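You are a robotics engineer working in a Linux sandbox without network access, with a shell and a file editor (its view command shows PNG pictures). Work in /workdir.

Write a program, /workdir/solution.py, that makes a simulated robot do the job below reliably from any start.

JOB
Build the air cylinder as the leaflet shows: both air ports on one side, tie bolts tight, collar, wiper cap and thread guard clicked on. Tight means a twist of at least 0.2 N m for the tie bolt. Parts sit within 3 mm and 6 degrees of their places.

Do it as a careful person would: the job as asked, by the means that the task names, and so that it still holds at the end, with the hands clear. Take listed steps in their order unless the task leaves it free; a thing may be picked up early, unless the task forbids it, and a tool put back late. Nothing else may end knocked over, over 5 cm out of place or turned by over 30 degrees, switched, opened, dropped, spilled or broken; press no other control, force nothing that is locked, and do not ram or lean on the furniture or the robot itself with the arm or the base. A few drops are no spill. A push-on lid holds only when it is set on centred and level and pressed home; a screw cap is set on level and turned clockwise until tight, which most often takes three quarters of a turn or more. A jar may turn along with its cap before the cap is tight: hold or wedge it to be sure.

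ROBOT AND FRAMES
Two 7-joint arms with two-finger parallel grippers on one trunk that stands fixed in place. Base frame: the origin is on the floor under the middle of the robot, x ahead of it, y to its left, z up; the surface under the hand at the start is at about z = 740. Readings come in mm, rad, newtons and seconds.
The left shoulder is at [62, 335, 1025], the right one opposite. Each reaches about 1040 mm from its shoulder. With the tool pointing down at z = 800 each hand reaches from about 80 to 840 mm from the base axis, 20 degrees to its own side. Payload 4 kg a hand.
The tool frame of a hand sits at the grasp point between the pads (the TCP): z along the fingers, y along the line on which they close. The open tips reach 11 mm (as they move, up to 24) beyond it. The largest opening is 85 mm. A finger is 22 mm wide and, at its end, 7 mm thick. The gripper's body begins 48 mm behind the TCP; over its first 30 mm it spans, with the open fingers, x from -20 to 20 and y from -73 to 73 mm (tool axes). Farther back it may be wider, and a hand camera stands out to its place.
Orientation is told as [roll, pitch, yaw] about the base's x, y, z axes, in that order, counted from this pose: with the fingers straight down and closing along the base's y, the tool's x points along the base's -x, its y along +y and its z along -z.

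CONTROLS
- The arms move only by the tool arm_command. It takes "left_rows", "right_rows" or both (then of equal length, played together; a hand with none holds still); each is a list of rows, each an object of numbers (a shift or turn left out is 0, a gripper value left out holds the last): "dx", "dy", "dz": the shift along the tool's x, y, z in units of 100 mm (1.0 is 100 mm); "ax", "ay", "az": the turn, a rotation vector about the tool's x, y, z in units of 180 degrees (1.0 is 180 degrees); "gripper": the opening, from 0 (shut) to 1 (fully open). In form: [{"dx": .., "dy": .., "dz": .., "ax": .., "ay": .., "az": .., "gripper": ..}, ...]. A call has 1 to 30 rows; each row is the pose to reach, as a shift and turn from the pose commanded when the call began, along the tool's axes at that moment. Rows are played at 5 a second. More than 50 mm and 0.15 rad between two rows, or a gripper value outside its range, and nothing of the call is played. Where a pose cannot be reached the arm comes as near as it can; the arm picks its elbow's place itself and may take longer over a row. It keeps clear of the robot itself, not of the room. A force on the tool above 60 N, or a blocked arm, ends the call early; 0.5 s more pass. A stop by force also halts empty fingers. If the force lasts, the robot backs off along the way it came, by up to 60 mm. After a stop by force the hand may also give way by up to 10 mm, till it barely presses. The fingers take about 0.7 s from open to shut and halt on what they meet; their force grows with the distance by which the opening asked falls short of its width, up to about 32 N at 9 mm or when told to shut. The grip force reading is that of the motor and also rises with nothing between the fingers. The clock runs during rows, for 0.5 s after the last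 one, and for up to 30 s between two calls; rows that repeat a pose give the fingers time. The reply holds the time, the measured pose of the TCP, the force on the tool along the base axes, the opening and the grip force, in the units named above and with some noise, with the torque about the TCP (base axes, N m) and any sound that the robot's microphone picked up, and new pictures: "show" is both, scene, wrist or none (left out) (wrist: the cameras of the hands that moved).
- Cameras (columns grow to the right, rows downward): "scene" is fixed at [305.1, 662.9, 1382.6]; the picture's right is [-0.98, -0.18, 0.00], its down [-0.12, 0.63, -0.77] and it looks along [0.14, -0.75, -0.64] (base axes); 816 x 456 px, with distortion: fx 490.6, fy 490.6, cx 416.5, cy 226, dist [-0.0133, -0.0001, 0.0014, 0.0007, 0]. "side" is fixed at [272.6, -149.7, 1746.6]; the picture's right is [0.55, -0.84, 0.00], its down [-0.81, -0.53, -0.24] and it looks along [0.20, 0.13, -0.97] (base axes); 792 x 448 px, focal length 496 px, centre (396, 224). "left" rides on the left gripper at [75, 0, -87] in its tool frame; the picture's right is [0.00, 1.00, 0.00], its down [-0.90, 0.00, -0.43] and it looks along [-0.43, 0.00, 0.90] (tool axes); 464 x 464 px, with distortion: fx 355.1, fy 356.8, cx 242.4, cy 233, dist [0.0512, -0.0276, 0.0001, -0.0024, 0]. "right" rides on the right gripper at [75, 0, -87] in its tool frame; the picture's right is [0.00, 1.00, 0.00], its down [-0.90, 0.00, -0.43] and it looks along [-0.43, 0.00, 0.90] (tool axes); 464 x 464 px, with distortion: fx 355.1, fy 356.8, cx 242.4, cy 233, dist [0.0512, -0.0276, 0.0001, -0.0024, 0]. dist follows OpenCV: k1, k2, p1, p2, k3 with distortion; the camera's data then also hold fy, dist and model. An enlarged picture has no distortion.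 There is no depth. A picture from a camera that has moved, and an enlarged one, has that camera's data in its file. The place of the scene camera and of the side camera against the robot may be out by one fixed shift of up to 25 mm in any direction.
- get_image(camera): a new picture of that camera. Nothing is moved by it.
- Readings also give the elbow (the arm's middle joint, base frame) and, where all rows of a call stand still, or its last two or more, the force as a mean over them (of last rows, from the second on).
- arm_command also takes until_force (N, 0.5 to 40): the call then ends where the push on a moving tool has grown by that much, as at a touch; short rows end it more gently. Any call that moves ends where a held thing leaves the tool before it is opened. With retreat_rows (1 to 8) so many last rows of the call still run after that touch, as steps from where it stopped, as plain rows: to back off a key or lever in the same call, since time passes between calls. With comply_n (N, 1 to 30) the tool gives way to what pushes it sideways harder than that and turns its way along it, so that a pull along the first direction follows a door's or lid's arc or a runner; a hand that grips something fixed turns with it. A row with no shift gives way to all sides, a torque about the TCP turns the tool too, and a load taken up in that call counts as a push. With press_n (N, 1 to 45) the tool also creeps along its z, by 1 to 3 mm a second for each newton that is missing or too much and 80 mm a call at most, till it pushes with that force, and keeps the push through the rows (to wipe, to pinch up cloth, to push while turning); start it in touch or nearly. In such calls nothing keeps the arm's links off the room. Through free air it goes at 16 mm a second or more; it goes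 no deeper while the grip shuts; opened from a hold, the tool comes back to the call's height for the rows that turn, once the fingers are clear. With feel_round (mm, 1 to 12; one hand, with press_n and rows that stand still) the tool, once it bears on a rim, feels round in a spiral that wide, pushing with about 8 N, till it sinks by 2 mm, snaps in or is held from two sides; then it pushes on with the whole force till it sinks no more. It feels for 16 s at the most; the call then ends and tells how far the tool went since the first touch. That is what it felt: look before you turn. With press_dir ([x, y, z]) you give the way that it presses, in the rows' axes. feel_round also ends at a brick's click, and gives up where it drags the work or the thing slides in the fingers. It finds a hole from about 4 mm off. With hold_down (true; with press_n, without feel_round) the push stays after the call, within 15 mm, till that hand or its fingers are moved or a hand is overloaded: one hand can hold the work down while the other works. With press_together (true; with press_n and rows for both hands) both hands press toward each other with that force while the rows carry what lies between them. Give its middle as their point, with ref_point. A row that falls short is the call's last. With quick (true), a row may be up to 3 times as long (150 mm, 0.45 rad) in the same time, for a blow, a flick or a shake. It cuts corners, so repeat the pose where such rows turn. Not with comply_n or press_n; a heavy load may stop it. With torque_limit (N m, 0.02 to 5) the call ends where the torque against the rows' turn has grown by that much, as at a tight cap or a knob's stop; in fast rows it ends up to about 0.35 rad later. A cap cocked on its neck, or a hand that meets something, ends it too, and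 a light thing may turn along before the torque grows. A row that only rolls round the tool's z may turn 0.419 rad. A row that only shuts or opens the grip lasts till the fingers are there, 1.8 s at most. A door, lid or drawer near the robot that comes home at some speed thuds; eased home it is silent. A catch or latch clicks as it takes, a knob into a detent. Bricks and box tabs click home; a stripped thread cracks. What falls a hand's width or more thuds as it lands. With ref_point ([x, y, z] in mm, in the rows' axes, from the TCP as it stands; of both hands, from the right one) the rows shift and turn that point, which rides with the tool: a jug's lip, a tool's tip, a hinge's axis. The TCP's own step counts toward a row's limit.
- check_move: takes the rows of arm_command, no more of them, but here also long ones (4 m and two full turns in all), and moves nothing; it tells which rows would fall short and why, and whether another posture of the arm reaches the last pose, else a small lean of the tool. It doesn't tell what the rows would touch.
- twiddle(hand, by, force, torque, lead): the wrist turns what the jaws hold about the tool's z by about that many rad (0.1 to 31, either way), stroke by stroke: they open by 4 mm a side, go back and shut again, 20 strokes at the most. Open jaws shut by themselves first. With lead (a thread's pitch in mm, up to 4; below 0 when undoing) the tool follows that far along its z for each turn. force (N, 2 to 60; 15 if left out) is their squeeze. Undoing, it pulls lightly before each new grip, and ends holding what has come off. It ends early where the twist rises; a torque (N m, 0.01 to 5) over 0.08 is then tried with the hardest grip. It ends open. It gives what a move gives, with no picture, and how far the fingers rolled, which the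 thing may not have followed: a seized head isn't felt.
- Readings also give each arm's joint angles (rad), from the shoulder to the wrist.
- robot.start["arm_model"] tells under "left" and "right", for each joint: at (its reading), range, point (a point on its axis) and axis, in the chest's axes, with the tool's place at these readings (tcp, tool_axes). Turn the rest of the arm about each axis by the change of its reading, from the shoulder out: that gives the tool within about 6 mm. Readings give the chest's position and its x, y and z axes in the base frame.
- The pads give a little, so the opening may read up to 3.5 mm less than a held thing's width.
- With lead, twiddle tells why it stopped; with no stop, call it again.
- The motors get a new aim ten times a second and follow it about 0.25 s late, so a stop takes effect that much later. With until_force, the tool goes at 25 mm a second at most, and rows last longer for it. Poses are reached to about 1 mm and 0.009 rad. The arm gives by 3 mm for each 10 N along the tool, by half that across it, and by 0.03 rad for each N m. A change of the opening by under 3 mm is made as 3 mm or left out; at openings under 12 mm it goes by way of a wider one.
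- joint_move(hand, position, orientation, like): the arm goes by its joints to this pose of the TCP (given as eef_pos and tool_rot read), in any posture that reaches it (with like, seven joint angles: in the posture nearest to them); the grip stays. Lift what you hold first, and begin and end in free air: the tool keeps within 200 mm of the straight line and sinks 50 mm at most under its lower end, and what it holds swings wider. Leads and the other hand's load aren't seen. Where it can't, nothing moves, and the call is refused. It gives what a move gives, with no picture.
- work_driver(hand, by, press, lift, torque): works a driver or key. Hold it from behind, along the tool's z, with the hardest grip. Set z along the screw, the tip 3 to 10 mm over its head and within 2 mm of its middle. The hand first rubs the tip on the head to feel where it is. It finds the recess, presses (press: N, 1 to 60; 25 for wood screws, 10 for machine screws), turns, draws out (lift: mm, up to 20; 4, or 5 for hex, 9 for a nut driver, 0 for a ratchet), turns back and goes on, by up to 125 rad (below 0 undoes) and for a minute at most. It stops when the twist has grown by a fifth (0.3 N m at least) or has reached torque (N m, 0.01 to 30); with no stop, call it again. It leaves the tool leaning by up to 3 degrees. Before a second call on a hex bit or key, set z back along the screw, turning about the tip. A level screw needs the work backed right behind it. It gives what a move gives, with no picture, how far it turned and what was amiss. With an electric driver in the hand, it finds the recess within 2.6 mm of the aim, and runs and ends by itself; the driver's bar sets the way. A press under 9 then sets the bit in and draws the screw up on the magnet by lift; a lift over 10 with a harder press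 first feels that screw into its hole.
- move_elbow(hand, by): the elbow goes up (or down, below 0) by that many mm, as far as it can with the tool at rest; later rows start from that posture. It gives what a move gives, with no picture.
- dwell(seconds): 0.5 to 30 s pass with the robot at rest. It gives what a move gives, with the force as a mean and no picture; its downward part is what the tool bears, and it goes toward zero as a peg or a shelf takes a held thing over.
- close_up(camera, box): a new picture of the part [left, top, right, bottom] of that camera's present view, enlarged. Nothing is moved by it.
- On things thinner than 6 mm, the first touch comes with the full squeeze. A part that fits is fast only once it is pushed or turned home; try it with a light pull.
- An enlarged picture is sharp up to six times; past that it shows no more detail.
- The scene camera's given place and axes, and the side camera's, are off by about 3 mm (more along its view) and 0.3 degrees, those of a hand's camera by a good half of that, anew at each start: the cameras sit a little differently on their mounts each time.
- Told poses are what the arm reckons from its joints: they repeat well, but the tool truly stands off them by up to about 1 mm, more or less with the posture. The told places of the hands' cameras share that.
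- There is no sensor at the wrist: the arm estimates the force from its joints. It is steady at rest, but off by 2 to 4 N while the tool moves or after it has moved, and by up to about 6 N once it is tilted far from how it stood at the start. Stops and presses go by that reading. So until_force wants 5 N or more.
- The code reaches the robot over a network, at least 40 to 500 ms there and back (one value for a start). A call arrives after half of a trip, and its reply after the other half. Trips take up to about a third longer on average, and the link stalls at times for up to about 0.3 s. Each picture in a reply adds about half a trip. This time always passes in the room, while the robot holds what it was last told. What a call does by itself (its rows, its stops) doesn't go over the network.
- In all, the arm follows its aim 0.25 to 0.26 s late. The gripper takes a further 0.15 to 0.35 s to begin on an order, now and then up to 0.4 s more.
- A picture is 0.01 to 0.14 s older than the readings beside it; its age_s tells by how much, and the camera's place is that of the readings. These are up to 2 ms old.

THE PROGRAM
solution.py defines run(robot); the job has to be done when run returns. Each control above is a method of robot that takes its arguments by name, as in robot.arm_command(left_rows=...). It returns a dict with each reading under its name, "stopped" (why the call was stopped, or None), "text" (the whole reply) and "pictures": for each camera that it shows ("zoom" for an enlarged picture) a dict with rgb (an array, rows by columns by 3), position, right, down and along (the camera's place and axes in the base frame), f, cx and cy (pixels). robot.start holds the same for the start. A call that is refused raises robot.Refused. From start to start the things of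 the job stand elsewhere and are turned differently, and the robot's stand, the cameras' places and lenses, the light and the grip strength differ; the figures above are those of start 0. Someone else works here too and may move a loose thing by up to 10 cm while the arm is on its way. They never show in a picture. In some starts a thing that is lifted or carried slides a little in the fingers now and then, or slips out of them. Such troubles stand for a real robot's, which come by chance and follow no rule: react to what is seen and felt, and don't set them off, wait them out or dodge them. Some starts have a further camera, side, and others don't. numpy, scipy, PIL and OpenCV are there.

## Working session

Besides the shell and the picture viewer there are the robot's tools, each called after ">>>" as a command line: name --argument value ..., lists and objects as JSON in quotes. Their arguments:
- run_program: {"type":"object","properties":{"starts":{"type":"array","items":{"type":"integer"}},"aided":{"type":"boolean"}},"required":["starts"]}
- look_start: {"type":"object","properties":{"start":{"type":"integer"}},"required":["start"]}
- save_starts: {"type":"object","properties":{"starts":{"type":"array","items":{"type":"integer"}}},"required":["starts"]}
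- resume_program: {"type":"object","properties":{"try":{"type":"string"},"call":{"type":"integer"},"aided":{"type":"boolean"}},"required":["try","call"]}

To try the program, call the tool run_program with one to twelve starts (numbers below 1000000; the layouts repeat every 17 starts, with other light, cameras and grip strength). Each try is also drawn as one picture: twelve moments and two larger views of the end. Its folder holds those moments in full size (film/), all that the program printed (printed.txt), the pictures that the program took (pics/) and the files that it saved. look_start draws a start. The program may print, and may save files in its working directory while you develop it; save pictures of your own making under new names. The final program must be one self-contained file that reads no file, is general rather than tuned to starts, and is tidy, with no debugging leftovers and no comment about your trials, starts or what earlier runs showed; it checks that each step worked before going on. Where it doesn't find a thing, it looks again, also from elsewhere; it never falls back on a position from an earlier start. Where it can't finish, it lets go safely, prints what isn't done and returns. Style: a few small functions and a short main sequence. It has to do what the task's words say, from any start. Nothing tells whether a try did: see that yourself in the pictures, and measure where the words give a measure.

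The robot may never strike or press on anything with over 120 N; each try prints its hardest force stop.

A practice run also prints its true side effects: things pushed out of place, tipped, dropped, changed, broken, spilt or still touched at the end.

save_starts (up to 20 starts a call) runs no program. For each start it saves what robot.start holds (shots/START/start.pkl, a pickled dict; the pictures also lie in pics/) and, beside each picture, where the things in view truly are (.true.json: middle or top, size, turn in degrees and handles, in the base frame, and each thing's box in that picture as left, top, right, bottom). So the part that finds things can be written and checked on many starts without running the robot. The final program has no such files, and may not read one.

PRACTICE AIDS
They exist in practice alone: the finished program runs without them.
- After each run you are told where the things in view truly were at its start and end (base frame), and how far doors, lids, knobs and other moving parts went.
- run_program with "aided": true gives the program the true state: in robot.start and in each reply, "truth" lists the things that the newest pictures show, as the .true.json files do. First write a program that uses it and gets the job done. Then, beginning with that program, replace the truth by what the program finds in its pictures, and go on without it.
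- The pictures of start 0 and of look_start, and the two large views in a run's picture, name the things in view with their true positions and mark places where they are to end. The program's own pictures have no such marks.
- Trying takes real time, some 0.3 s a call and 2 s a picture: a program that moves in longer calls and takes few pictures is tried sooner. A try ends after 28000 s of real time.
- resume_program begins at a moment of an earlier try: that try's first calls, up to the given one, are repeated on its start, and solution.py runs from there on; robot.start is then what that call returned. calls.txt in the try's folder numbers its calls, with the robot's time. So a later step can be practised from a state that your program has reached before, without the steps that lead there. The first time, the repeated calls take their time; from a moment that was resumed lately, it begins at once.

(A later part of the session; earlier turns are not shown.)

>>> run_program --starts '[126,131,132,133,134,135,136,137,138,139,140,141]'

```text
start 126: the program ran to its end; ended at 2382 s after 768 calls; force stops 0; side effects: none; picture: runs/061_start126/film.png
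truly, at the start (base frame, mm): cylinder base middle [623.0, -25.0, 762.0], turned 171.0 degrees; barrel seal middle [715.0, -140.0, 755.0], turned -90.0 degrees; bumper ring middle [465.0, -129.0, 744.0], turned 85.0 degrees; piston rod middle [492.0, -518.0, 828.0], turned 138.0 degrees; piston seal middle [505.0, 38.0, 744.0], turned 45.0 degrees; guide ring middle [574.0, -188.0, 745.0], turned 134.0 degrees; magnet ring middle [649.0, 181.0, 744.0], turned -76.0 degrees; piston seal middle [661.0, -139.0, 744.0], turned -95.0 degrees; piston disc middle [515.0, 125.0, 744.0], turned -92.0 degrees; cylinder barrel middle [750.0, 185.0, 788.0], turned 44.0 degrees; stepped seal middle [640.0, 95.0, 745.0], turned 109.0 degrees; cylinder head middle [630.0, -445.0, 759.0], turned -70.0 degrees; guide bush middle [623.0, -315.0, 753.0], turned 179.0 degrees; tie bolt middle [716.0, -211.0, 826.0], turned -90.0 degrees; tie bolt middle [716.0, -267.0, 826.0], turned -90.0 degrees; tie bolt middle [716.0, -323.0, 826.0], turned -90.0 degrees
truly, at the end (base frame, mm): cylinder base middle [544.0, -51.0, 762.0], turned 170.0 degrees; barrel seal middle [542.0, -59.0, 776.0], turned -130.0 degrees; bumper ring middle [543.0, -60.0, 784.0], turned -47.0 degrees; piston rod middle [543.0, -59.0, 852.0], turned -156.0 degrees; piston seal middle [543.0, -59.0, 798.0], turned 50.0 degrees; guide ring middle [543.0, -60.0, 808.0], turned 139.0 degrees; magnet ring middle [543.0, -59.0, 817.0], turned 139.0 degrees; piston seal middle [543.0, -59.0, 825.0], turned 164.0 degrees; piston disc middle [543.0, -59.0, 834.0], turned -27.0 degrees; cylinder barrel middle [543.0, -59.0, 826.0], turned 16.0 degrees; stepped seal middle [542.0, -59.0, 872.0], turned 144.0 degrees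; cylinder head middle [543.0, -52.0, 890.0], turned 170.0 degrees; guide bush middle [542.0, -59.0, 905.0], turned 19.0 degrees; tie bolt middle [508.0, -84.0, 844.0], turned -168.0 degrees; tie bolt middle [577.0, -35.0, 844.0], turned -100.0 degrees; tie bolt middle [518.0, -24.0, 844.0], turned -134.0 degrees
[20#766] The cylinder is assembled.
MB 385 t 2382.3 real 1878 calls 768

start 131: the program ran to its end; ended at 2775 s after 936 calls; force stops 0; side effects: none; picture: runs/061_start131/film.png
truly, at the start (base frame, mm): cylinder base middle [502.0, -117.0, 762.0], turned 148.0 degrees; barrel seal middle [715.0, -90.0, 755.0], turned -90.0 degrees; bumper ring middle [509.0, -246.0, 744.0], turned -7.0 degrees; piston rod middle [869.0, -270.0, 828.0], turned -106.0 degrees; piston seal middle [555.0, -386.0, 744.0], turned -59.0 degrees; guide ring middle [461.0, -443.0, 745.0], turned -35.0 degrees; magnet ring middle [414.0, 109.0, 744.0], turned 92.0 degrees; piston seal middle [416.0, -256.0, 744.0], turned 124.0 degrees; piston disc middle [787.0, -199.0, 744.0], turned 5.0 degrees; cylinder barrel middle [725.0, 126.0, 788.0], turned 152.0 degrees; stepped seal middle [669.0, 241.0, 745.0], turned 73.0 degrees; cylinder head middle [604.0, -266.0, 759.0], turned -90.0 degrees; guide bush middle [461.0, -332.0, 753.0], turned -133.0 degrees; tie bolt middle [716.0, -161.0, 826.0], turned -90.0 degrees; tie bolt middle [716.0, -217.0, 826.0], turned -90.0 degrees; tie bolt middle [716.0, -273.0, 826.0], turned -90.0 degrees
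truly, at the end (base frame, mm): cylinder base middle [503.0, -117.0, 762.0], turned 148.0 degrees; barrel seal middle [499.0, -124.0, 776.0], turned 13.0 degrees; bumper ring middle [499.0, -124.0, 784.0], turned 15.0 degrees; piston rod middle [498.0, -124.0, 852.0], turned -155.0 degrees; piston seal middle [498.0, -124.0, 825.0], turned 105.0 degrees; guide ring middle [498.0, -124.0, 808.0], turned -171.0 degrees; magnet ring middle [498.0, -124.0, 817.0], turned 106.0 degrees; piston seal middle [498.0, -124.0, 798.0], turned -72.0 degrees; piston disc middle [498.0, -124.0, 834.0], turned -78.0 degrees; cylinder barrel middle [498.0, -123.0, 826.0], turned 91.0 degrees; stepped seal middle [498.0, -123.0, 873.0], turned 71.0 degrees; cylinder head middle [502.0, -117.0, 890.0], turned 148.0 degrees; guide bush middle [498.0, -124.0, 905.0], turned -77.0 degrees; tie bolt middle [540.0, -114.0, 844.0], turned -132.0 degrees; tie bolt middle [457.0, -133.0, 844.0], turned 146.0 degrees; tie bolt middle [508.0, -165.0, 844.0], turned -132.0 degrees
[2#108] Trouble: the bumper ring is not seen in the fingers
[2#205] Trouble: the bumper ring is not home
[2#257] Trouble: the fingers missed the bumper ring
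[20#934] The cylinder is assembled.
MB 390 t 2774.7 real 2019 calls 936

start 132: the program ran to its end; ended at 2668 s after 832 calls; force stops 0; side effects: none; picture: runs/061_start132/film.png
truly, at the start (base frame, mm): cylinder base middle [529.0, 18.0, 762.0], turned -76.0 degrees; barrel seal middle [665.0, -40.0, 755.0], turned -90.0 degrees; bumper ring middle [557.0, -108.0, 744.0], turned 36.0 degrees; piston rod middle [823.0, -310.0, 828.0], turned 9.0 degrees; piston seal middle [406.0, 201.0, 744.0], turned -171.0 degrees; guide ring middle [461.0, -395.0, 745.0], turned 147.0 degrees; magnet ring middle [510.0, 196.0, 744.0], turned 31.0 degrees; piston seal middle [416.0, 47.0, 744.0], turned 139.0 degrees; piston disc middle [746.0, -235.0, 744.0], turned -107.0 degrees; cylinder barrel middle [490.0, 322.0, 788.0], turned 81.0 degrees; stepped seal middle [620.0, 305.0, 745.0], turned 109.0 degrees; cylinder head middle [568.0, -279.0, 759.0], turned 133.0 degrees; guide bush middle [595.0, 195.0, 753.0], turned -56.0 degrees; tie bolt middle [666.0, -111.0, 826.0], turned -90.0 degrees; tie bolt middle [666.0, -167.0, 826.0], turned -90.0 degrees; tie bolt middle [666.0, -223.0, 826.0], turned -90.0 degrees
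truly, at the end (base frame, mm): cylinder base middle [529.0, 18.0, 762.0], turned -77.0 degrees; barrel seal middle [538.0, 19.0, 776.0], turned -121.0 degrees; bumper ring middle [537.0, 19.0, 784.0], turned 8.0 degrees; piston rod middle [537.0, 20.0, 852.0], turned 92.0 degrees; piston seal middle [538.0, 20.0, 798.0], turned 16.0 degrees; guide ring middle [538.0, 20.0, 808.0], turned -11.0 degrees; magnet ring middle [538.0, 19.0, 817.0], turned -127.0 degrees; piston seal middle [538.0, 20.0, 825.0], turned 11.0 degrees; piston disc middle [538.0, 20.0, 834.0], turned -70.0 degrees; cylinder barrel middle [538.0, 20.0, 826.0], turned -134.0 degrees; stepped seal middle [538.0, 20.0, 873.0], turned 33.0 degrees; cylinder head middle [530.0, 17.0, 890.0], turned -77.0 degrees; guide bush middle [538.0, 19.0, 905.0], turned -131.0 degrees; tie bolt middle [573.0, -3.0, 844.0], turned 115.0 degrees; tie bolt middle [501.0, 42.0, 844.0], turned -159.0 degrees; tie bolt middle [559.0, 56.0, 844.0], turned -132.0 degrees
[2#102] Trouble: the bumper ring is not seen in the fingers
[20#830] The cylinder is assembled.
MB 381 t 2668.2 real 1959 calls 832

start 133: the program ran to its end; ended at 3433 s after 1226 calls; force stops 0; side effects: none; picture: runs/061_start133/film.png
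truly, at the start (base frame, mm): cylinder base middle [439.0, 55.0, 762.0], turned -91.0 degrees; barrel seal middle [565.0, -40.0, 755.0], turned -90.0 degrees; bumper ring middle [329.0, 21.0, 744.0], turned 67.0 degrees; piston rod middle [305.0, -250.0, 828.0], turned -81.0 degrees; piston seal middle [497.0, -89.0, 744.0], turned 93.0 degrees; guide ring middle [676.0, -219.0, 745.0], turned 137.0 degrees; magnet ring middle [468.0, 269.0, 744.0], turned -135.0 degrees; piston seal middle [540.0, 37.0, 744.0], turned 50.0 degrees; piston disc middle [416.0, -58.0, 744.0], turned 12.0 degrees; cylinder barrel middle [348.0, 254.0, 788.0], turned -74.0 degrees; stepped seal middle [571.0, 134.0, 745.0], turned -150.0 degrees; cylinder head middle [433.0, -257.0, 759.0], turned -83.0 degrees; guide bush middle [299.0, 131.0, 753.0], turned -132.0 degrees; tie bolt middle [566.0, -111.0, 826.0], turned -90.0 degrees; tie bolt middle [566.0, -167.0, 826.0], turned -90.0 degrees; tie bolt middle [566.0, -223.0, 826.0], turned -90.0 degrees
truly, at the end (base frame, mm): cylinder base middle [437.0, 53.0, 762.0], turned -90.0 degrees; barrel seal middle [445.0, 53.0, 776.0], turned -46.0 degrees; bumper ring middle [445.0, 53.0, 784.0], turned 56.0 degrees; piston rod middle [446.0, 53.0, 852.0], turned -169.0 degrees; piston seal middle [446.0, 53.0, 817.0], turned 128.0 degrees; guide ring middle [446.0, 53.0, 808.0], turned -161.0 degrees; magnet ring middle [396.0, 282.0, 744.0], turned -159.0 degrees; piston seal middle [446.0, 53.0, 798.0], turned 19.0 degrees; piston disc middle [446.0, 53.0, 834.0], turned 91.0 degrees; cylinder barrel middle [446.0, 53.0, 826.0], turned -28.0 degrees; stepped seal middle [446.0, 53.0, 872.0], turned 105.0 degrees; cylinder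 head middle [438.0, 52.0, 890.0], turned -91.0 degrees; guide bush middle [446.0, 53.0, 905.0], turned 46.0 degrees; tie bolt middle [415.0, 83.0, 844.0], turned -101.0 degrees; tie bolt middle [475.0, 23.0, 844.0], turned -98.0 degrees; tie bolt middle [475.0, 83.0, 844.0], turned -159.0 degrees
[2#90] Trouble: the bumper ring is not where it was
[6#269] Trouble: the magnet ring slipped out of the fingers
[6#320] Trouble: the magnet ring is not home
[6#369] Trouble: the fingers missed the magnet ring
[6#421] Trouble: the magnet ring is not home
[6#471] Trouble: the fingers missed the magnet ring
[6#523] Trouble: the magnet ring is not home
[6#573] Trouble: the fingers missed the magnet ring
[9#700] Trouble: the collar slipped out of the fingers
[20#1224] The cylinder is assembled.
MB 382 t 3432.8 real 2221 calls 1226

start 134: the program ran to its end; ended at 4404 s after 1438 calls; force stops 0; side effects: none; picture: runs/061_start134/film.png
truly, at the start (base frame, mm): cylinder base middle [551.0, 29.0, 762.0], turned -90.0 degrees; barrel seal middle [715.0, -90.0, 755.0], turned -90.0 degrees; bumper ring middle [505.0, 153.0, 744.0], turned 32.0 degrees; piston rod middle [495.0, -227.0, 828.0], turned -156.0 degrees; piston seal middle [616.0, -88.0, 744.0], turned 160.0 degrees; guide ring middle [468.0, -379.0, 745.0], turned 161.0 degrees; magnet ring middle [657.0, 100.0, 744.0], turned -80.0 degrees; piston seal middle [644.0, 16.0, 744.0], turned 105.0 degrees; piston disc middle [724.0, 17.0, 744.0], turned 5.0 degrees; cylinder barrel middle [556.0, 233.0, 788.0], turned -12.0 degrees; stepped seal middle [422.0, 178.0, 745.0], turned -37.0 degrees; cylinder head middle [584.0, -333.0, 759.0], turned -100.0 degrees; guide bush middle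 [656.0, 161.0, 753.0], turned -60.0 degrees; tie bolt middle [716.0, -161.0, 826.0], turned -90.0 degrees; tie bolt middle [716.0, -217.0, 826.0], turned -90.0 degrees; tie bolt middle [716.0, -273.0, 826.0], turned -90.0 degrees
truly, at the end (base frame, mm): cylinder base middle [551.0, 29.0, 762.0], turned -89.0 degrees; barrel seal middle [559.0, 29.0, 776.0], turned -135.0 degrees; bumper ring middle [559.0, 29.0, 784.0], turned 13.0 degrees; piston rod middle [559.0, 28.0, 852.0], turned -70.0 degrees; piston seal middle [559.0, 28.0, 798.0], turned 169.0 degrees; guide ring middle [559.0, 28.0, 808.0], turned 26.0 degrees; magnet ring middle [559.0, 28.0, 817.0], turned -94.0 degrees; piston seal middle [559.0, 28.0, 825.0], turned -165.0 degrees; piston disc middle [559.0, 28.0, 834.0], turned 38.0 degrees; cylinder barrel middle [559.0, 28.0, 826.0], turned 109.0 degrees; stepped seal middle [559.0, 28.0, 872.0], turned 97.0 degrees; cylinder head middle [551.0, 28.0, 890.0], turned -90.0 degrees; guide bush middle [559.0, 28.0, 905.0], turned 16.0 degrees; tie bolt middle [529.0, -1.0, 844.0], turned 180.0 degrees; tie bolt middle [588.0, 59.0, 844.0], turned 178.0 degrees; tie bolt middle [589.0, -1.0, 844.0], turned -133.0 degrees
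[4#174] Trouble: the piston seal slipped out of the fingers
[12#502] Trouble: the head slipped out of the fingers
[19#870] Trouble: the wiper cap slipped out of the fingers
[19#933] Trouble: a wiper cap is not found
[19#1005] Trouble: a wiper cap is not found
[19#1064] Trouble: a wiper cap is not found
[19#1121] Trouble: a wiper cap is not found
[19#1193] Trouble: a wiper cap is not found
[19#1247] Trouble: no arm can bring the wiper cap to the cylinder
[19#1301] Trouble: no arm can bring the wiper cap to the cylinder
[19#1373] Trouble: no arm can bring the wiper cap to the cylinder
[19#1432] Trouble: no arm can bring the wiper cap to the cylinder
[19#1432] Not done: mount the wiper cap; mount the thread guard
MB 478 t 4404.1 real 2718 calls 1438

start 135: the program ran to its end; ended at 2647 s after 825 calls; force stops 0; side effects: none; picture: runs/061_start135/film.png
truly, at the start (base frame, mm): cylinder base middle [557.0, -6.0, 762.0], turned 179.0 degrees; barrel seal middle [665.0, -90.0, 755.0], turned -90.0 degrees; bumper ring middle [710.0, 132.0, 744.0], turned -137.0 degrees; piston rod middle [810.0, -404.0, 756.0], turned 81.0 degrees; piston seal middle [539.0, 122.0, 744.0], turned -74.0 degrees; guide ring middle [545.0, -179.0, 745.0], turned 94.0 degrees; magnet ring middle [635.0, 116.0, 744.0], turned -174.0 degrees; piston seal middle [445.0, -102.0, 744.0], turned -143.0 degrees; piston disc middle [406.0, -313.0, 744.0], turned 63.0 degrees; cylinder barrel middle [699.0, 29.0, 788.0], turned -76.0 degrees; stepped seal middle [447.0, 124.0, 745.0], turned 79.0 degrees; cylinder head middle [523.0, -320.0, 759.0], turned -115.0 degrees; guide bush middle [376.0, -8.0, 753.0], turned 178.0 degrees; tie bolt middle [666.0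, -161.0, 826.0], turned -90.0 degrees; tie bolt middle [666.0, -217.0, 826.0], turned -90.0 degrees; tie bolt middle [666.0, -273.0, 826.0], turned -90.0 degrees
truly, at the end (base frame, mm): cylinder base middle [558.0, -6.0, 762.0], turned 179.0 degrees; barrel seal middle [557.0, -14.0, 776.0], turned 135.0 degrees; bumper ring middle [558.0, -15.0, 784.0], turned 178.0 degrees; piston rod middle [557.0, -15.0, 852.0], turned -115.0 degrees; piston seal middle [557.0, -15.0, 798.0], turned -90.0 degrees; guide ring middle [557.0, -15.0, 808.0], turned 124.0 degrees; magnet ring middle [557.0, -15.0, 817.0], turned 156.0 degrees; piston seal middle [557.0, -15.0, 825.0], turned -143.0 degrees; piston disc middle [557.0, -15.0, 834.0], turned -27.0 degrees; cylinder barrel middle [557.0, -15.0, 826.0], turned -136.0 degrees; stepped seal middle [557.0, -15.0, 872.0], turned 10.0 degrees; cylinder head middle [557.0, -7.0, 890.0], turned 179.0 degrees; guide bush middle [557.0, -15.0, 905.0], turned 44.0 degrees; tie bolt middle [588.0, 15.0, 844.0], turned -103.0 degrees; tie bolt middle [527.0, -44.0, 844.0], turned -162.0 degrees; tie bolt middle [587.0, -45.0, 844.0], turned 155.0 degrees
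[11#411] Trouble: the stepped seal is not where it was
[20#823] The cylinder is assembled.
MB 392 t 2646.8 real 2066 calls 825

start 136: the program ran to its end; ended at 2424 s after 769 calls; force stops 0; side effects: none; picture: runs/061_start136/film.png
truly, at the start (base frame, mm): cylinder base middle [439.0, 129.0, 762.0], turned -89.0 degrees; barrel seal middle [565.0, -40.0, 755.0], turned -90.0 degrees; bumper ring middle [342.0, 76.0, 744.0], turned -72.0 degrees; piston rod middle [309.0, -172.0, 828.0], turned -171.0 degrees; piston seal middle [372.0, -254.0, 744.0], turned -135.0 degrees; guide ring middle [477.0, -140.0, 745.0], turned -15.0 degrees; magnet ring middle [317.0, 264.0, 744.0], turned 68.0 degrees; piston seal middle [393.0, -172.0, 744.0], turned 82.0 degrees; piston disc middle [365.0, -69.0, 744.0], turned -164.0 degrees; cylinder barrel middle [508.0, 306.0, 788.0], turned 102.0 degrees; stepped seal middle [560.0, 150.0, 745.0], turned 162.0 degrees; cylinder head middle [414.0, -362.0, 759.0], turned 96.0 degrees; guide bush middle [652.0, -257.0, 753.0], turned 63.0 degrees; tie bolt middle [566.0, -111.0, 826.0], turned -90.0 degrees; tie bolt middle [566.0, -167.0, 826.0], turned -90.0 degrees; tie bolt middle [566.0, -223.0, 826.0], turned -90.0 degrees
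truly, at the end (base frame, mm): cylinder base middle [439.0, 129.0, 762.0], turned -90.0 degrees; barrel seal middle [447.0, 130.0, 776.0], turned 166.0 degrees; bumper ring middle [448.0, 129.0, 784.0], turned -79.0 degrees; piston rod middle [448.0, 129.0, 852.0], turned -35.0 degrees; piston seal middle [448.0, 129.0, 825.0], turned 92.0 degrees; guide ring middle [448.0, 129.0, 808.0], turned 168.0 degrees; magnet ring middle [448.0, 129.0, 817.0], turned -140.0 degrees; piston seal middle [449.0, 129.0, 798.0], turned -36.0 degrees; piston disc middle [448.0, 129.0, 834.0], turned 109.0 degrees; cylinder barrel middle [448.0, 129.0, 826.0], turned 131.0 degrees; stepped seal middle [448.0, 129.0, 872.0], turned -151.0 degrees; cylinder head middle [440.0, 130.0, 890.0], turned -89.0 degrees; guide bush middle [448.0, 130.0, 905.0], turned -102.0 degrees; tie bolt middle [477.0, 160.0, 844.0], turned -18.0 degrees; tie bolt middle [478.0, 100.0, 844.0], turned -152.0 degrees; tie bolt middle [418.0, 99.0, 844.0], turned -168.0 degrees
[20#767] The cylinder is assembled.
MB 382 t 2423.8 real 1879 calls 769

start 137: the program ran to its end; ended at 2552 s after 821 calls; force stops 0; side effects: none; picture: runs/061_start137/film.png
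truly, at the start (base frame, mm): cylinder base middle [443.0, 56.0, 762.0], turned -93.0 degrees; barrel seal middle [565.0, -40.0, 755.0], turned -90.0 degrees; bumper ring middle [445.0, 288.0, 744.0], turned -57.0 degrees; piston rod middle [734.0, -277.0, 828.0], turned 149.0 degrees; piston seal middle [304.0, -208.0, 744.0], turned -150.0 degrees; guide ring middle [454.0, -122.0, 745.0], turned -133.0 degrees; magnet ring middle [427.0, 171.0, 744.0], turned 165.0 degrees; piston seal middle [316.0, -46.0, 744.0], turned 158.0 degrees; piston disc middle [347.0, 59.0, 744.0], turned -172.0 degrees; cylinder barrel middle [588.0, 57.0, 788.0], turned -100.0 degrees; stepped seal middle [585.0, 157.0, 745.0], turned -107.0 degrees; cylinder head middle [421.0, -221.0, 759.0], turned -81.0 degrees; guide bush middle [489.0, -336.0, 753.0], turned -67.0 degrees; tie bolt middle [566.0, -111.0, 826.0], turned -90.0 degrees; tie bolt middle [566.0, -167.0, 826.0], turned -90.0 degrees; tie bolt middle [566.0, -223.0, 826.0], turned -90.0 degrees
truly, at the end (base frame, mm): cylinder base middle [442.0, 54.0, 762.0], turned -93.0 degrees; barrel seal middle [450.0, 53.0, 776.0], turned -123.0 degrees; bumper ring middle [450.0, 54.0, 784.0], turned -59.0 degrees; piston rod middle [450.0, 53.0, 852.0], turned -168.0 degrees; piston seal middle [451.0, 54.0, 798.0], turned 26.0 degrees; guide ring middle [451.0, 54.0, 808.0], turned -1.0 degrees; magnet ring middle [450.0, 53.0, 817.0], turned 162.0 degrees; piston seal middle [451.0, 53.0, 825.0], turned -54.0 degrees; piston disc middle [450.0, 53.0, 834.0], turned 14.0 degrees; cylinder barrel middle [450.0, 54.0, 826.0], turned -117.0 degrees; stepped seal middle [450.0, 53.0, 872.0], turned -156.0 degrees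; cylinder head middle [442.0, 54.0, 890.0], turned -93.0 degrees; guide bush middle [451.0, 53.0, 905.0], turned -71.0 degrees; tie bolt middle [421.0, 85.0, 844.0], turned -120.0 degrees; tie bolt middle [478.0, 22.0, 844.0], turned -119.0 degrees; tie bolt middle [481.0, 81.0, 844.0], turned -170.0 degrees
[7#281] Trouble: the fingers missed the piston seal
[20#819] The cylinder is assembled.
MB 380 t 2552.4 real 1979 calls 821

start 138: the program ran to its end; ended at 3939 s after 1319 calls; force stops 0; side effects: none; picture: runs/061_start138/film.png
truly, at the start (base frame, mm): cylinder base middle [531.0, 83.0, 762.0], turned -109.0 degrees; barrel seal middle [665.0, -40.0, 755.0], turned -90.0 degrees; bumper ring middle [424.0, 78.0, 744.0], turned -5.0 degrees; piston rod middle [862.0, -194.0, 828.0], turned -151.0 degrees; piston seal middle [414.0, 154.0, 744.0], turned 84.0 degrees; guide ring middle [428.0, -404.0, 745.0], turned -128.0 degrees; magnet ring middle [645.0, 109.0, 744.0], turned 115.0 degrees; piston seal middle [507.0, -51.0, 744.0], turned -41.0 degrees; piston disc middle [500.0, -147.0, 744.0], turned -54.0 degrees; cylinder barrel middle [631.0, 280.0, 788.0], turned 140.0 degrees; stepped seal middle [459.0, 284.0, 745.0], turned -76.0 degrees; cylinder head middle [509.0, -296.0, 759.0], turned -4.0 degrees; guide bush middle [726.0, -103.0, 753.0], turned 1.0 degrees; tie bolt middle [666.0, -111.0, 826.0], turned -90.0 degrees; tie bolt middle [666.0, -167.0, 826.0], turned -90.0 degrees; tie bolt middle [666.0, -223.0, 826.0], turned -90.0 degrees
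truly, at the end (base frame, mm): cylinder base middle [531.0, 83.0, 762.0], turned -110.0 degrees; barrel seal middle [539.0, 80.0, 776.0], turned 115.0 degrees; bumper ring middle [539.0, 80.0, 784.0], turned -144.0 degrees; piston rod middle [539.0, 81.0, 852.0], turned -36.0 degrees; piston seal middle [539.0, 81.0, 825.0], turned -74.0 degrees; magnet ring middle [539.0, 80.0, 817.0], turned 124.0 degrees; piston seal middle [539.0, 81.0, 798.0], turned -47.0 degrees; piston disc middle [539.0, 81.0, 834.0], turned 82.0 degrees; cylinder barrel middle [540.0, 81.0, 826.0], turned 0.0 degrees; stepped seal middle [539.0, 80.0, 872.0], turned -98.0 degrees; cylinder head middle [531.0, 83.0, 890.0], turned -110.0 degrees; guide bush middle [539.0, 80.0, 905.0], turned -19.0 degrees; tie bolt middle [577.0, 99.0, 844.0], turned -31.0 degrees; tie bolt middle [557.0, 42.0, 844.0], turned -132.0 degrees; tie bolt middle [521.0, 119.0, 844.0], turned -94.0 degrees; tie bolt middle [501.0, 63.0, 844.0], turned -154.0 degrees
[19#699] Trouble: the wiper cap slipped out of the fingers
[19#763] Trouble: no arm can bring the wiper cap to the cylinder
[19#831] Trouble: no arm can bring the wiper cap to the cylinder
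[19#901] Trouble: no arm can bring the wiper cap to the cylinder
[19#969] Trouble: no arm can bring the wiper cap to the cylinder
[19#1037] Trouble: no arm can bring the wiper cap to the cylinder
[19#1107] Trouble: no arm can bring the wiper cap to the cylinder
[19#1175] Trouble: no arm can bring the wiper cap to the cylinder
[19#1243] Trouble: no arm can bring the wiper cap to the cylinder
[19#1313] Trouble: no arm can bring the wiper cap to the cylinder
[19#1313] Not done: mount the wiper cap; mount the thread guard
MB 387 t 3938.5 real 2567 calls 1319

start 139: the program ran to its end; ended at 2564 s after 776 calls; force stops 0; side effects: none; picture: runs/061_start139/film.png
truly, at the start (base frame, mm): cylinder base middle [509.0, 16.0, 762.0], turned -95.0 degrees; barrel seal middle [665.0, -140.0, 755.0], turned -90.0 degrees; bumper ring middle [592.0, 229.0, 744.0], turned 113.0 degrees; piston rod middle [497.0, -223.0, 828.0], turned -165.0 degrees; piston seal middle [465.0, -128.0, 744.0], turned -31.0 degrees; guide ring middle [515.0, -511.0, 745.0], turned -19.0 degrees; magnet ring middle [478.0, 186.0, 744.0], turned -40.0 degrees; piston seal middle [451.0, -416.0, 744.0], turned 68.0 degrees; piston disc middle [715.0, -45.0, 744.0], turned 91.0 degrees; cylinder barrel middle [403.0, 89.0, 788.0], turned 1.0 degrees; stepped seal middle [621.0, 69.0, 745.0], turned -179.0 degrees; cylinder head middle [801.0, -452.0, 759.0], turned -57.0 degrees; guide bush middle [604.0, -171.0, 753.0], turned -90.0 degrees; tie bolt middle [666.0, -211.0, 826.0], turned -90.0 degrees; tie bolt middle [666.0, -267.0, 826.0], turned -90.0 degrees; tie bolt middle [666.0, -323.0, 826.0], turned -90.0 degrees
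truly, at the end (base frame, mm): cylinder base middle [506.0, 18.0, 762.0], turned -98.0 degrees; barrel seal middle [513.0, 17.0, 776.0], turned -143.0 degrees; bumper ring middle [514.0, 17.0, 784.0], turned 161.0 degrees; piston rod middle [514.0, 17.0, 852.0], turned -143.0 degrees; piston seal middle [513.0, 17.0, 798.0], turned -39.0 degrees; guide ring middle [513.0, 17.0, 808.0], turned -176.0 degrees; magnet ring middle [513.0, 17.0, 817.0], turned -74.0 degrees; piston seal middle [513.0, 17.0, 825.0], turned -91.0 degrees; piston disc middle [514.0, 17.0, 834.0], turned 55.0 degrees; cylinder barrel middle [513.0, 17.0, 826.0], turned 84.0 degrees; stepped seal middle [513.0, 17.0, 873.0], turned -171.0 degrees; cylinder head middle [506.0, 18.0, 890.0], turned -98.0 degrees; guide bush middle [514.0, 17.0, 905.0], turned -68.0 degrees; tie bolt middle [480.0, -8.0, 844.0], turned 180.0 degrees; tie bolt middle [539.0, -17.0, 844.0], turned -123.0 degrees; tie bolt middle [488.0, 51.0, 844.0], turned -172.0 degrees
[2#109] Trouble: the bumper ring is not seen in the fingers
[20#774] The cylinder is assembled.
MB 387 t 2563.9 real 1964 calls 776

start 140: the program ran to its end; ended at 2573 s after 800 calls; force stops 0; side effects: none; picture: runs/061_start140/film.png
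truly, at the start (base frame, mm): cylinder base middle [511.0, 95.0, 762.0], turned -87.0 degrees; barrel seal middle [565.0, -40.0, 755.0], turned -90.0 degrees; bumper ring middle [408.0, 100.0, 744.0], turned 74.0 degrees; piston rod middle [652.0, -382.0, 828.0], turned -77.0 degrees; piston seal middle [443.0, -246.0, 744.0], turned -174.0 degrees; guide ring middle [708.0, -248.0, 745.0], turned -53.0 degrees; magnet ring middle [384.0, 309.0, 744.0], turned -19.0 degrees; piston seal middle [360.0, -102.0, 744.0], turned 129.0 degrees; piston disc middle [619.0, -42.0, 744.0], turned -139.0 degrees; cylinder barrel middle [455.0, -39.0, 788.0], turned 113.0 degrees; stepped seal middle [488.0, 236.0, 745.0], turned -136.0 degrees; cylinder head middle [337.0, -360.0, 759.0], turned -37.0 degrees; guide bush middle [388.0, -179.0, 753.0], turned -98.0 degrees; tie bolt middle [566.0, -111.0, 826.0], turned -90.0 degrees; tie bolt middle [566.0, -167.0, 826.0], turned -90.0 degrees; tie bolt middle [566.0, -223.0, 826.0], turned -90.0 degrees
truly, at the end (base frame, mm): cylinder base middle [511.0, 95.0, 762.0], turned -87.0 degrees; barrel seal middle [519.0, 95.0, 776.0], turned -148.0 degrees; bumper ring middle [520.0, 96.0, 784.0], turned 91.0 degrees; piston rod middle [520.0, 96.0, 852.0], turned -29.0 degrees; piston seal middle [520.0, 96.0, 825.0], turned -6.0 degrees; guide ring middle [520.0, 96.0, 808.0], turned 130.0 degrees; magnet ring middle [520.0, 95.0, 817.0], turned 134.0 degrees; piston seal middle [520.0, 96.0, 798.0], turned -92.0 degrees; piston disc middle [520.0, 96.0, 834.0], turned -126.0 degrees; cylinder barrel middle [520.0, 96.0, 826.0], turned -123.0 degrees; stepped seal middle [520.0, 96.0, 872.0], turned -136.0 degrees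; cylinder head middle [512.0, 95.0, 890.0], turned -87.0 degrees; guide bush middle [520.0, 95.0, 905.0], turned 46.0 degrees; tie bolt middle [548.0, 127.0, 844.0], turned -13.0 degrees; tie bolt middle [551.0, 67.0, 844.0], turned -141.0 degrees; tie bolt middle [491.0, 64.0, 844.0], turned -177.0 degrees
[18#660] Trouble: the guide bush is not where it was
[20#798] The cylinder is assembled.
MB 365 t 2573.3 real 1970 calls 800

start 141: the program ran to its end; ended at 2521 s after 763 calls; force stops 0; side effects: none; picture: runs/061_start141/film.png
truly, at the start (base frame, mm): cylinder base middle [597.0, 66.0, 762.0], turned -64.0 degrees; barrel seal middle [715.0, -90.0, 755.0], turned -90.0 degrees; bumper ring middle [537.0, 330.0, 744.0], turned -171.0 degrees; piston rod middle [591.0, -359.0, 828.0], turned -151.0 degrees; piston seal middle [483.0, -33.0, 744.0], turned -8.0 degrees; guide ring middle [766.0, -68.0, 745.0], turned 139.0 degrees; magnet ring middle [460.0, 156.0, 744.0], turned -128.0 degrees; piston seal middle [595.0, -69.0, 744.0], turned 47.0 degrees; piston disc middle [528.0, -212.0, 744.0], turned -19.0 degrees; cylinder barrel middle [758.0, 49.0, 788.0], turned -148.0 degrees; stepped seal middle [594.0, 224.0, 745.0], turned 74.0 degrees; cylinder head middle [850.0, -350.0, 759.0], turned -144.0 degrees; guide bush middle [533.0, -151.0, 753.0], turned -175.0 degrees; tie bolt middle [716.0, -161.0, 826.0], turned -90.0 degrees; tie bolt middle [716.0, -217.0, 826.0], turned -90.0 degrees; tie bolt middle [716.0, -273.0, 826.0], turned -90.0 degrees
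truly, at the end (base frame, mm): cylinder base middle [597.0, 66.0, 762.0], turned -64.0 degrees; barrel seal middle [605.0, 69.0, 776.0], turned -63.0 degrees; bumper ring middle [605.0, 70.0, 784.0], turned -53.0 degrees; piston rod middle [605.0, 69.0, 852.0], turned -121.0 degrees; piston seal middle [605.0, 70.0, 825.0], turned -38.0 degrees; guide ring middle [605.0, 70.0, 808.0], turned -117.0 degrees; magnet ring middle [605.0, 69.0, 817.0], turned -128.0 degrees; piston seal middle [605.0, 70.0, 798.0], turned -178.0 degrees; piston disc middle [605.0, 69.0, 834.0], turned -171.0 degrees; cylinder barrel middle [605.0, 70.0, 826.0], turned -60.0 degrees; stepped seal middle [605.0, 69.0, 872.0], turned 115.0 degrees; cylinder head middle [598.0, 66.0, 890.0], turned -64.0 degrees; guide bush middle [605.0, 69.0, 905.0], turned 164.0 degrees; tie bolt middle [618.0, 109.0, 844.0], turned -119.0 degrees; tie bolt middle [645.0, 56.0, 844.0], turned 122.0 degrees; tie bolt middle [564.0, 83.0, 844.0], turned -93.0 degrees
[20#761] The cylinder is assembled.
MB 387 t 2520.6 real 1913 calls 763
```

```bash
cd /workdir && cat lg.sh st.sh; awk '/==== step 6/,/==== step 9/' runs/061_start133/log.txt | grep -v "^  #" | cut -c1-220 | grep -v "fit base" | head -150
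```

```text
#!/bin/bash
# lg.sh run_start from to
d=$(ls -d runs/${1/_/_start})
awk -v a=$2 -v b=$3 '/^  #/{c=substr($1,2)+0} c>=a && c<=b' $d/log.txt | sed -e 's/arm_c/c/; s/until_force=/uf/; s/  */ /g' | cut -c1-${4:-170}
#!/bin/bash
# st.sh run_start step [width]
d=$(ls -d runs/${1/_/_start})
awk -v s="==== step $2 " 'index($0,s)==1{f=1;next} /^====/{f=0} f' $d/log.txt | awk '/^  #/{c=$1} /^(<<|>>|!!)/{print c,$0}' | grep -v -E 'measure_load|<< load|>> inspect|cal|survey|best_plan' | sed -e 's/array//g; s/  */ /g; s/\[ /[/g' | cut -c1-${3:-150}
==== step 6 mount ('magnet ring', 73) call 248 t 570.5 real 298
<< best_plan cost 3.4 1s
>> pick magnet ring [467.73 270.14 740.  ] left cost 3.4 lean 0.75 rise 0
    fit magnet ring [467.86 269.07 740.02] moved [ 0.13 -1.07  0.02] rot [-0.  0. -0.] score 0.58 col 0.98 vis 1.00
>> put goal [445.1  51.9 813. ] entry 940
!! Trouble: the magnet ring slipped out of the fingers
>> survey 
<< survey missing [] rack [566. -42. 740.] base [445.  52. 740.] 0.00; barrel seal [445.  52. 774.] 0.00; bumper ring [445.  52. 780.] 0.00; piston rod [445.  52. 764.] 0.00; piston seal [445.  52. 794.] 0.00; guide ring
>> inspect 
    fit magnet ring [445.02  49.32 808.75] moved [ 0.62 -2.19 -1.25] rot [   2.5   -0.6 -177.1] score 0.45 col 0.43 vis 0.75
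    fit magnet ring [446.26  45.58 812.9 ] moved [ 1.56 -4.12 -3.62] rot [ -0.1   0.  -90.7] score 0.52 col 0.42 vis 0.76
    fit magnet ring [446.26  52.16 808.4 ] moved [ 1.49 -0.38 -1.6 ] rot [ -0.7   2.8 175.7] score 0.40 col 0.44 vis 0.75
    fit magnet ring [450.5   51.98 812.8 ] moved [ 3.93 -0.55 -3.73] rot [0.4 0.1 0.6] score 0.52 col 0.45 vis 0.76
<< inspect (array([ 6.23, -0.05, -0.2 ]), array([   0.4,    0.1, -178.5]))
   judged 0.07 dz -3.0 col 0.42 vis 0.75
>> press_home 
>> inspect 
    fit magnet ring [444.84  49.94 808.74] moved [ 0.89 -1.63 -1.26] rot [   2.8   -0.3 -177.9] score 0.45 col 0.43 vis 0.75
    fit magnet ring [446.15  46.03 813.07] moved [ 1.29 -3.73 -3.46] rot [ -0.1   0.1 -90.6] score 0.53 col 0.43 vis 0.76
    fit magnet ring [449.23  52.34 811.42] moved [4.37 0.13 1.42] rot [  0.4   1.  173.8] score 0.53 col 0.44 vis 0.76
    fit magnet ring [450.6   52.39 812.88] moved [ 3.64 -0.12 -3.64] rot [0.5 0.1 0.5] score 0.54 col 0.45 vis 0.76
<< inspect (array([ 6.24,  0.38, -0.12]), array([   0.5,    0.1, -178.6]))
   judged 0.08 dz -3.0 col 0.42 vis 0.75
!! Trouble: the magnet ring is not home
>> survey 
<< survey missing [] rack [566. -42. 740.] base [444.  52. 740.] 0.00; barrel seal [444.  52. 774.] 0.00; bumper ring [444.  52. 780.] 0.00; piston rod [444.  52. 764.] 0.00; piston seal [444.  52. 794.] 0.00; guide ring
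>> inspect 
    fit magnet ring [445.46  49.08 809.56] moved [ 1.27 -2.71 -0.44] rot [   2.2    0.3 -177.8] score 0.46 col 0.43 vis 0.76
    fit magnet ring [446.44  45.71 813.3 ] moved [ 0.75 -3.98 -3.22] rot [ -0.3  -0.1 -45.3] score 0.56 col 0.43 vis 0.75
    fit magnet ring [449.42  52.34 811.48] moved [4.51 0.09 1.48] rot [   0.4    0.9 -177. ] score 0.52 col 0.44 vis 0.75
    fit magnet ring [450.65  52.38 812.78] moved [ 3.94 -0.47 -3.74] rot [0.5 0.1 0.6] score 0.53 col 0.00 vis 0.76
<< inspect (array([ 2.02, -6.34,  0.3 ]), array([ -0.3,  -0.1, 135.5]))
   judged 0.08 dz -3.0 col 0.43 vis 0.75
<< identify magnet ring near [446.  46. 817.] views 3 score 0.12 (array([541.4 , -31.75, 763.29]), array([1.  , 0.01, 0.05])) 3s
<< best_plan cost 2.8 0s
>> pick magnet ring [446.44  45.71 813.3 ] right cost 2.8 lean 0.74 rise 0
    fit magnet ring [447.25  42.89 811.6 ] moved [ 0.81 -2.82 -1.7 ] rot [ -0.3  -0.1 -45.3] score 0.34 col 0.43 vis 0.81
!! Trouble: the fingers missed the magnet ring
>> survey 
<< survey missing [] rack [566. -42. 740.] base [444.  52. 740.] 0.00; barrel seal [444.  52. 774.] 0.00; bumper ring [444.  52. 780.] 0.00; piston rod [444.  52. 764.] 0.00; piston seal [444.  52. 794.] 0.00; guide ring
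>> inspect 
    fit magnet ring [445.36  50.66 808.71] moved [ 0.65 -1.9  -1.29] rot [   2.4   -0.8 -176.7] score 0.44 col 0.40 vis 0.75
    fit magnet ring [446.8   46.66 813.12] moved [ 0.89 -3.21 -3.41] rot [  -0.2   -0.1 -135.5] score 0.55 col 0.40 vis 0.76
    fit magnet ring [449.99  52.71 811.53] moved [4.94 0.24 1.53] rot [   0.4    0.8 -175. ] score 0.53 col 0.42 vis 0.77
    fit magnet ring [450.9   52.74 812.5 ] moved [ 4.05 -0.33 -4.03] rot [0.4 0.1 0.8] score 0.53 col 0.42 vis 0.76
<< inspect (array([ 5.74,  0.74, -1.47]), array([0.4, 0.8, 5.9]))
   judged 0.07 dz -3.0 col 0.35 vis 0.76
>> press_home 
>> inspect 
    fit magnet ring [445.13  50.52 808.49] moved [ 0.82 -1.63 -1.51] rot [   2.3   -0.9 -177.9] score 0.44 col 0.40 vis 0.75
    fit magnet ring [446.25  47.27 812.04] moved [ 1.03 -2.78 -4.49] rot [  0.4   0.2 -90.6] score 0.55 col 0.41 vis 0.76
    fit magnet ring [448.81  52.73 810.37] moved [ 3.66 -0.05  0.37] rot [   0.4    1.7 -177.5] score 0.48 col 0.43 vis 0.76
    fit magnet ring [451.2   52.83 812.9 ] moved [ 4.25 -0.25 -3.63] rot [ 0.5 -0.   0.7] score 0.53 col 0.43 vis 0.76
<< inspect (array([ 6.85,  0.55, -0.1 ]), array([   0.5,   -0. , -178.5]))
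   judged 0.07 dz -3.0 col 0.34 vis 0.76
!! Trouble: the magnet ring is not home
>> survey 
<< survey missing [] rack [566. -42. 740.] base [444.  52. 740.] 0.00; barrel seal [444.  52. 774.] 0.00; bumper ring [444.  52. 780.] 0.00; piston rod [444.  52. 764.] 0.00; piston seal [444.  52. 794.] 0.00; guide ring
>> inspect 
    fit magnet ring [445.3   50.6  808.65] moved [ 0.97 -1.79 -1.35] rot [   2.6   -0.7 -177.1] score 0.45 col 0.42 vis 0.76
    fit magnet ring [446.71  46.62 813.07] moved [ 0.58 -3.37 -3.45] rot [  -0.1   -0.1 -135.5] score 0.55 col 0.42 vis 0.76
    fit magnet ring [448.44  52.76 810.24] moved [3.38 0.58 0.24] rot [  0.4   1.9 174.1] score 0.49 col 0.44 vis 0.76
    fit magnet ring [451.2   52.87 813.14] moved [ 4.34 -0.21 -3.38] rot [ 0.4 -0.1  0.3] score 0.53 col 0.44 vis 0.76
<< inspect (array([6.94, 0.59, 0.14]), array([   0.4,   -0.1, -178.9]))
   judged 0.08 dz -3.0 col 0.37 vis 0.75
<< identify magnet ring near [451.  53. 817.] views 3 score 0.15 (array([546.43, -33.14, 772.4 ]), array([ 0.68, -0.01,  0.74])) 5s
<< best_plan cost 3.2 0s
>> pick magnet ring [451.2   52.87 813.14] right cost 3.2 lean 0.75 rise 0
    fit magnet ring [453.52  48.29 811.25] moved [ 2.32 -4.58 -1.89] rot [ 0.4 -0.1  0.3] score 0.36 col 0.45 vis 0.82
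!! Trouble: the fingers missed the magnet ring
>> survey 
<< survey missing [] rack [566. -42. 740.] base [444.  52. 740.] 0.00; barrel seal [444.  52. 774.] 0.00; bumper ring [444.  52. 780.] 0.00; piston rod [444.  52. 764.] 0.00; piston seal [444.  52. 794.] 0.00; guide ring
>> inspect 
    fit magnet ring [444.71  51.09 808.55] moved [ 0.74 -1.59 -1.45] rot [   2.8   -0.4 -177.8] score 0.46 col 0.42 vis 0.75
    fit magnet ring [446.26  46.53 813.63] moved [ 0.49 -3.46 -2.9 ] rot [  -0.5    0.  -134.3] score 0.56 col 0.41 vis 0.76
    fit magnet ring [450.43  52.93 812.82] moved [5.68 0.08 2.82] rot [  0.4   0.2 179.7] score 0.54 col 0.45 vis 0.76
    fit magnet ring [449.75  52.95 812.09] moved [ 3.2  -0.2  -4.43] rot [0.4 0.7 0.7] score 0.53 col 0.45 vis 0.76
<< inspect (array([ 6.18,  0.88, -0.18]), array([0.4, 0.2, 0.6]))
   judged 0.08 dz -3.0 col 0.37 vis 0.76
>> press_home 
>> inspect 
    fit magnet ring [445.23  48.74 810.79] moved [ 1.44 -3.63  0.79] rot [   1.4    0.4 -176.9] score 0.51 col 0.43 vis 0.76
    fit magnet ring [445.81  46.64 813.1 ] moved [ 1.43 -3.63 -3.42] rot [ -0.2  -0.1 -90.5] score 0.53 col 0.44 vis 0.76
    fit magnet ring [447.86  52.8  810.61] moved [3.57 0.1  0.61] rot [   0.4    1.8 -178. ] score 0.49 col 0.00 vis 0.76
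    fit magnet ring [450.64  52.87 813.55] moved [ 3.96 -0.13 -2.98] rot [ 0.4 -0.3 44.6] score 0.54 col 0.00 vis 0.76
<< inspect (array([ 1.73, -5.57,  0.1 ]), array([-0.2, -0.1, 90.3]))
   judged 0.08 dz -3.0 col 0.41 vis 0.75
!! Trouble: the magnet ring is not home
>> survey 
<< survey missing [] rack [566. -42. 740.] base [444.  52. 740.] 0.00; barrel seal [444.  52. 774.] 0.00; bumper ring [444.  52. 780.] 0.00; piston rod [444.  52. 764.] 0.00; piston seal [444.  52. 794.] 0.00; guide ring
>> inspect 
    fit magnet ring [444.88  50.67 808.53] moved [ 0.59 -1.69 -1.47] rot [   2.3   -1.1 -178.4] score 0.44 col 0.40 vis 0.75
    fit magnet ring [446.25  46.68 812.85] moved [ 1.36 -3.58 -3.68] rot [ -0.2  -0.1 -90.4] score 0.56 col 0.40 vis 0.76
    fit magnet ring [448.63  52.66 810.95] moved [3.81 0.15 0.95] rot [   0.3    1.3 -176.7] score 0.50 col 0.42 vis 0.75
    fit magnet ring [450.4   52.74 812.83] moved [ 3.79 -0.37 -3.69] rot [0.4 0.1 0.5] score 0.51 col 0.42 vis 0.76
<< inspect (array([ 1.94, -5.33, -0.15]), array([-0.2, -0.1, 90.4]))
   judged 0.07 dz -3.0 col 0.35 vis 0.76
<< identify magnet ring near [446.  47. 817.] views 3 score 0.16 (array([541.43, -31.33, 762.76]), array([1.  , 0.01, 0.05])) 3s
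<< best_plan cost 3.5 0s
>> pick magnet ring [446.25  46.68 812.85] right cost 3.5 lean 0.75 rise 0
    fit magnet ring [444.63  52.47 812.86] moved [-1.62  5.79  0.01] rot [ -0.2  -0.1 -90.4] score 0.42 col 0.42 vis 0.59
!! Trouble: the fingers missed the magnet ring
>> survey 
<< survey missing [] rack [566. -42. 740.] base [444.  52. 740.] 0.00; barrel seal [444.  52. 774.] 0.00; bumper ring [444.  52. 780.] 0.00; piston rod [444.  52. 764.] 0.00; piston seal [444.  52. 794.] 0.00; guide ring
>> inspect 
    fit magnet ring [445.18  48.2  811.13] moved [ 0.91 -4.07  1.13] rot [  1.2   0.3 174.6] score 0.51 col 0.42 vis 0.76
    fit magnet ring [445.65  46.49 813.03] moved [ 1.38 -3.39 -3.49] rot [ -0.1   0.  -90.8] score 0.54 col 0.42 vis 0.76
    fit magnet ring [449.39  52.74 811.87] moved [4.77 0.29 1.87] rot [   0.5    0.7 -179. ] score 0.52 col 0.44 vis 0.76
    fit magnet ring [450.36  52.75 812.9 ] moved [ 3.94 -0.29 -3.62] rot [ 0.5 -0.1  0.7] score 0.53 col 0.43 vis 0.76
<< inspect (array([ 5.94,  0.51, -0.1 ]), array([   0.5,   -0.1, -178.4]))
   judged 0.07 dz -3.0 col 0.40 vis 0.75
>> press_home 
>> inspect 
    fit magnet ring [445.69  49.14 810.94] moved [ 1.48 -3.5   0.94] rot [   1.3    0.4 -177.3] score 0.53 col 0.42 vis 0.76
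    fit magnet ring [446.33  46.59 813.8 ] moved [ 1.51 -3.95 -2.72] rot [ -0.5   0.  -89.4] score 0.55 col 0.41 vis 0.76
<< inspect (array([ 1.08, -3.6 , -2.06]), array([1.3, 0.4, 3.5]))
   judged 0.08 dz -3.0 col 0.36 vis 0.76
==== step 7 mount ('piston seal', 81) call 620 t 1367.6 real 672
<< best_plan cost 4.4 0s
>> pick piston seal [497.33 -87.37 740.  ] right cost 4.4 lean 0.75 rise 0
    fit piston seal [497.31 -87.5  740.32] moved [-0.03 -0.13  0.32] rot [-0. -0.  0.] score 0.51 col 0.98 vis 1.00
>> put goal [444.61  52.74 821.  ] entry 940
>> measure_load 
    fit piston seal [444.66  53.13 953.03] moved [-0.27 -0.05  0.1 ] rot [ 0.2 -0.  29. ] score 0.53 col 0.67 vis 0.92
<< load [11.99  0.16 22.46] world tilt [ 0.2 -0.  29. ]
>> inspect 
    fit piston seal [444.    53.46 819.69] moved [-0.26  0.09 -1.31] rot [ -3.    1.5 179.5] score 0.26 col 0.70 vis 0.86
    fit piston seal [447.33  49.89 823.34] moved [ 0.98 -0.78 -1.32] rot [ -6.8 -11.2 178.9] score 0.24 col 0.60 vis 0.86
    fit piston seal [444.84  52.8  814.09] moved [-0.28 -0.39 -3.91] rot [  0.1  -0.4 179.6] score 0.55 col 0.76 vis 0.86
<< inspect (array([ 0.52,  0.11, -6.91]), array([ 0.1, -0.4,  0.5]))
   judged 0.17 dz -3.0 col 0.81 vis 0.86
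>> press_home 
>> inspect 
    fit piston seal [444.5   53.58 818.85] moved [-0.12  0.32 -2.15] rot [ -4.9   0.7 179.4] score 0.27 col 0.72 vis 0.86
    fit piston seal [441.94  49.59 823.9 ] moved [-1.17 -1.27 -0.76] rot [-6.  11.   0.9] score 0.23 col 0.69 vis 0.85
    fit piston seal [444.37  52.55 822.05] moved [-0.64  0.51 -0.45] rot [  1.    1.1 178.9] score 0.26 col 0.72 vis 0.85
    fit piston seal [446.27  48.37 823.64] moved [-0.23 -1.57 -1.02] rot [-13.8  -1.8  90.9] score 0.25 col 0.67 vis 0.86
<< inspect (array([-0.14,  0.41,  1.05]), array([ 1. ,  1.1, -0.2]))
   judged 0.17 dz 1.5 col 0.71 vis 0.86
==== step 8 mount ('piston disc', 89.7) call 668 t 1492.0 real 728
<< best_plan cost 1.0 0s
>> pick piston disc [415.61 -57.35 740.  ] right cost 1.0 lean 0.0 rise 44
    fit piston disc [415.57 -57.36 739.43] moved [-0.04 -0.02 -0.57] rot [-0. -0.  0.] score 0.79 col 1.00 vis 1.00
>> put goal [444.5   52.14 829.7 ] entry 940
>> measure_load 
    fit piston disc [443.64  52.13 952.55] moved [-0.46  0.13  0.23] rot [-0.2  0.3 74. ] score 0.65 col 1.00 vis 0.90
<< load [-0.24 -0.09 22.85] world tilt [-0.2  0.3 74. ]
>> inspect 
    fit piston disc [444.41  52.79 830.17] moved [-0.06  0.82 -1.03] rot [ -0.   -0.1 178.6] score 0.75 col 0.80 vis 0.78
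<< inspect (array([-0.16,  0.42,  0.47]), array([-0. , -0.1, -0.6]))
```

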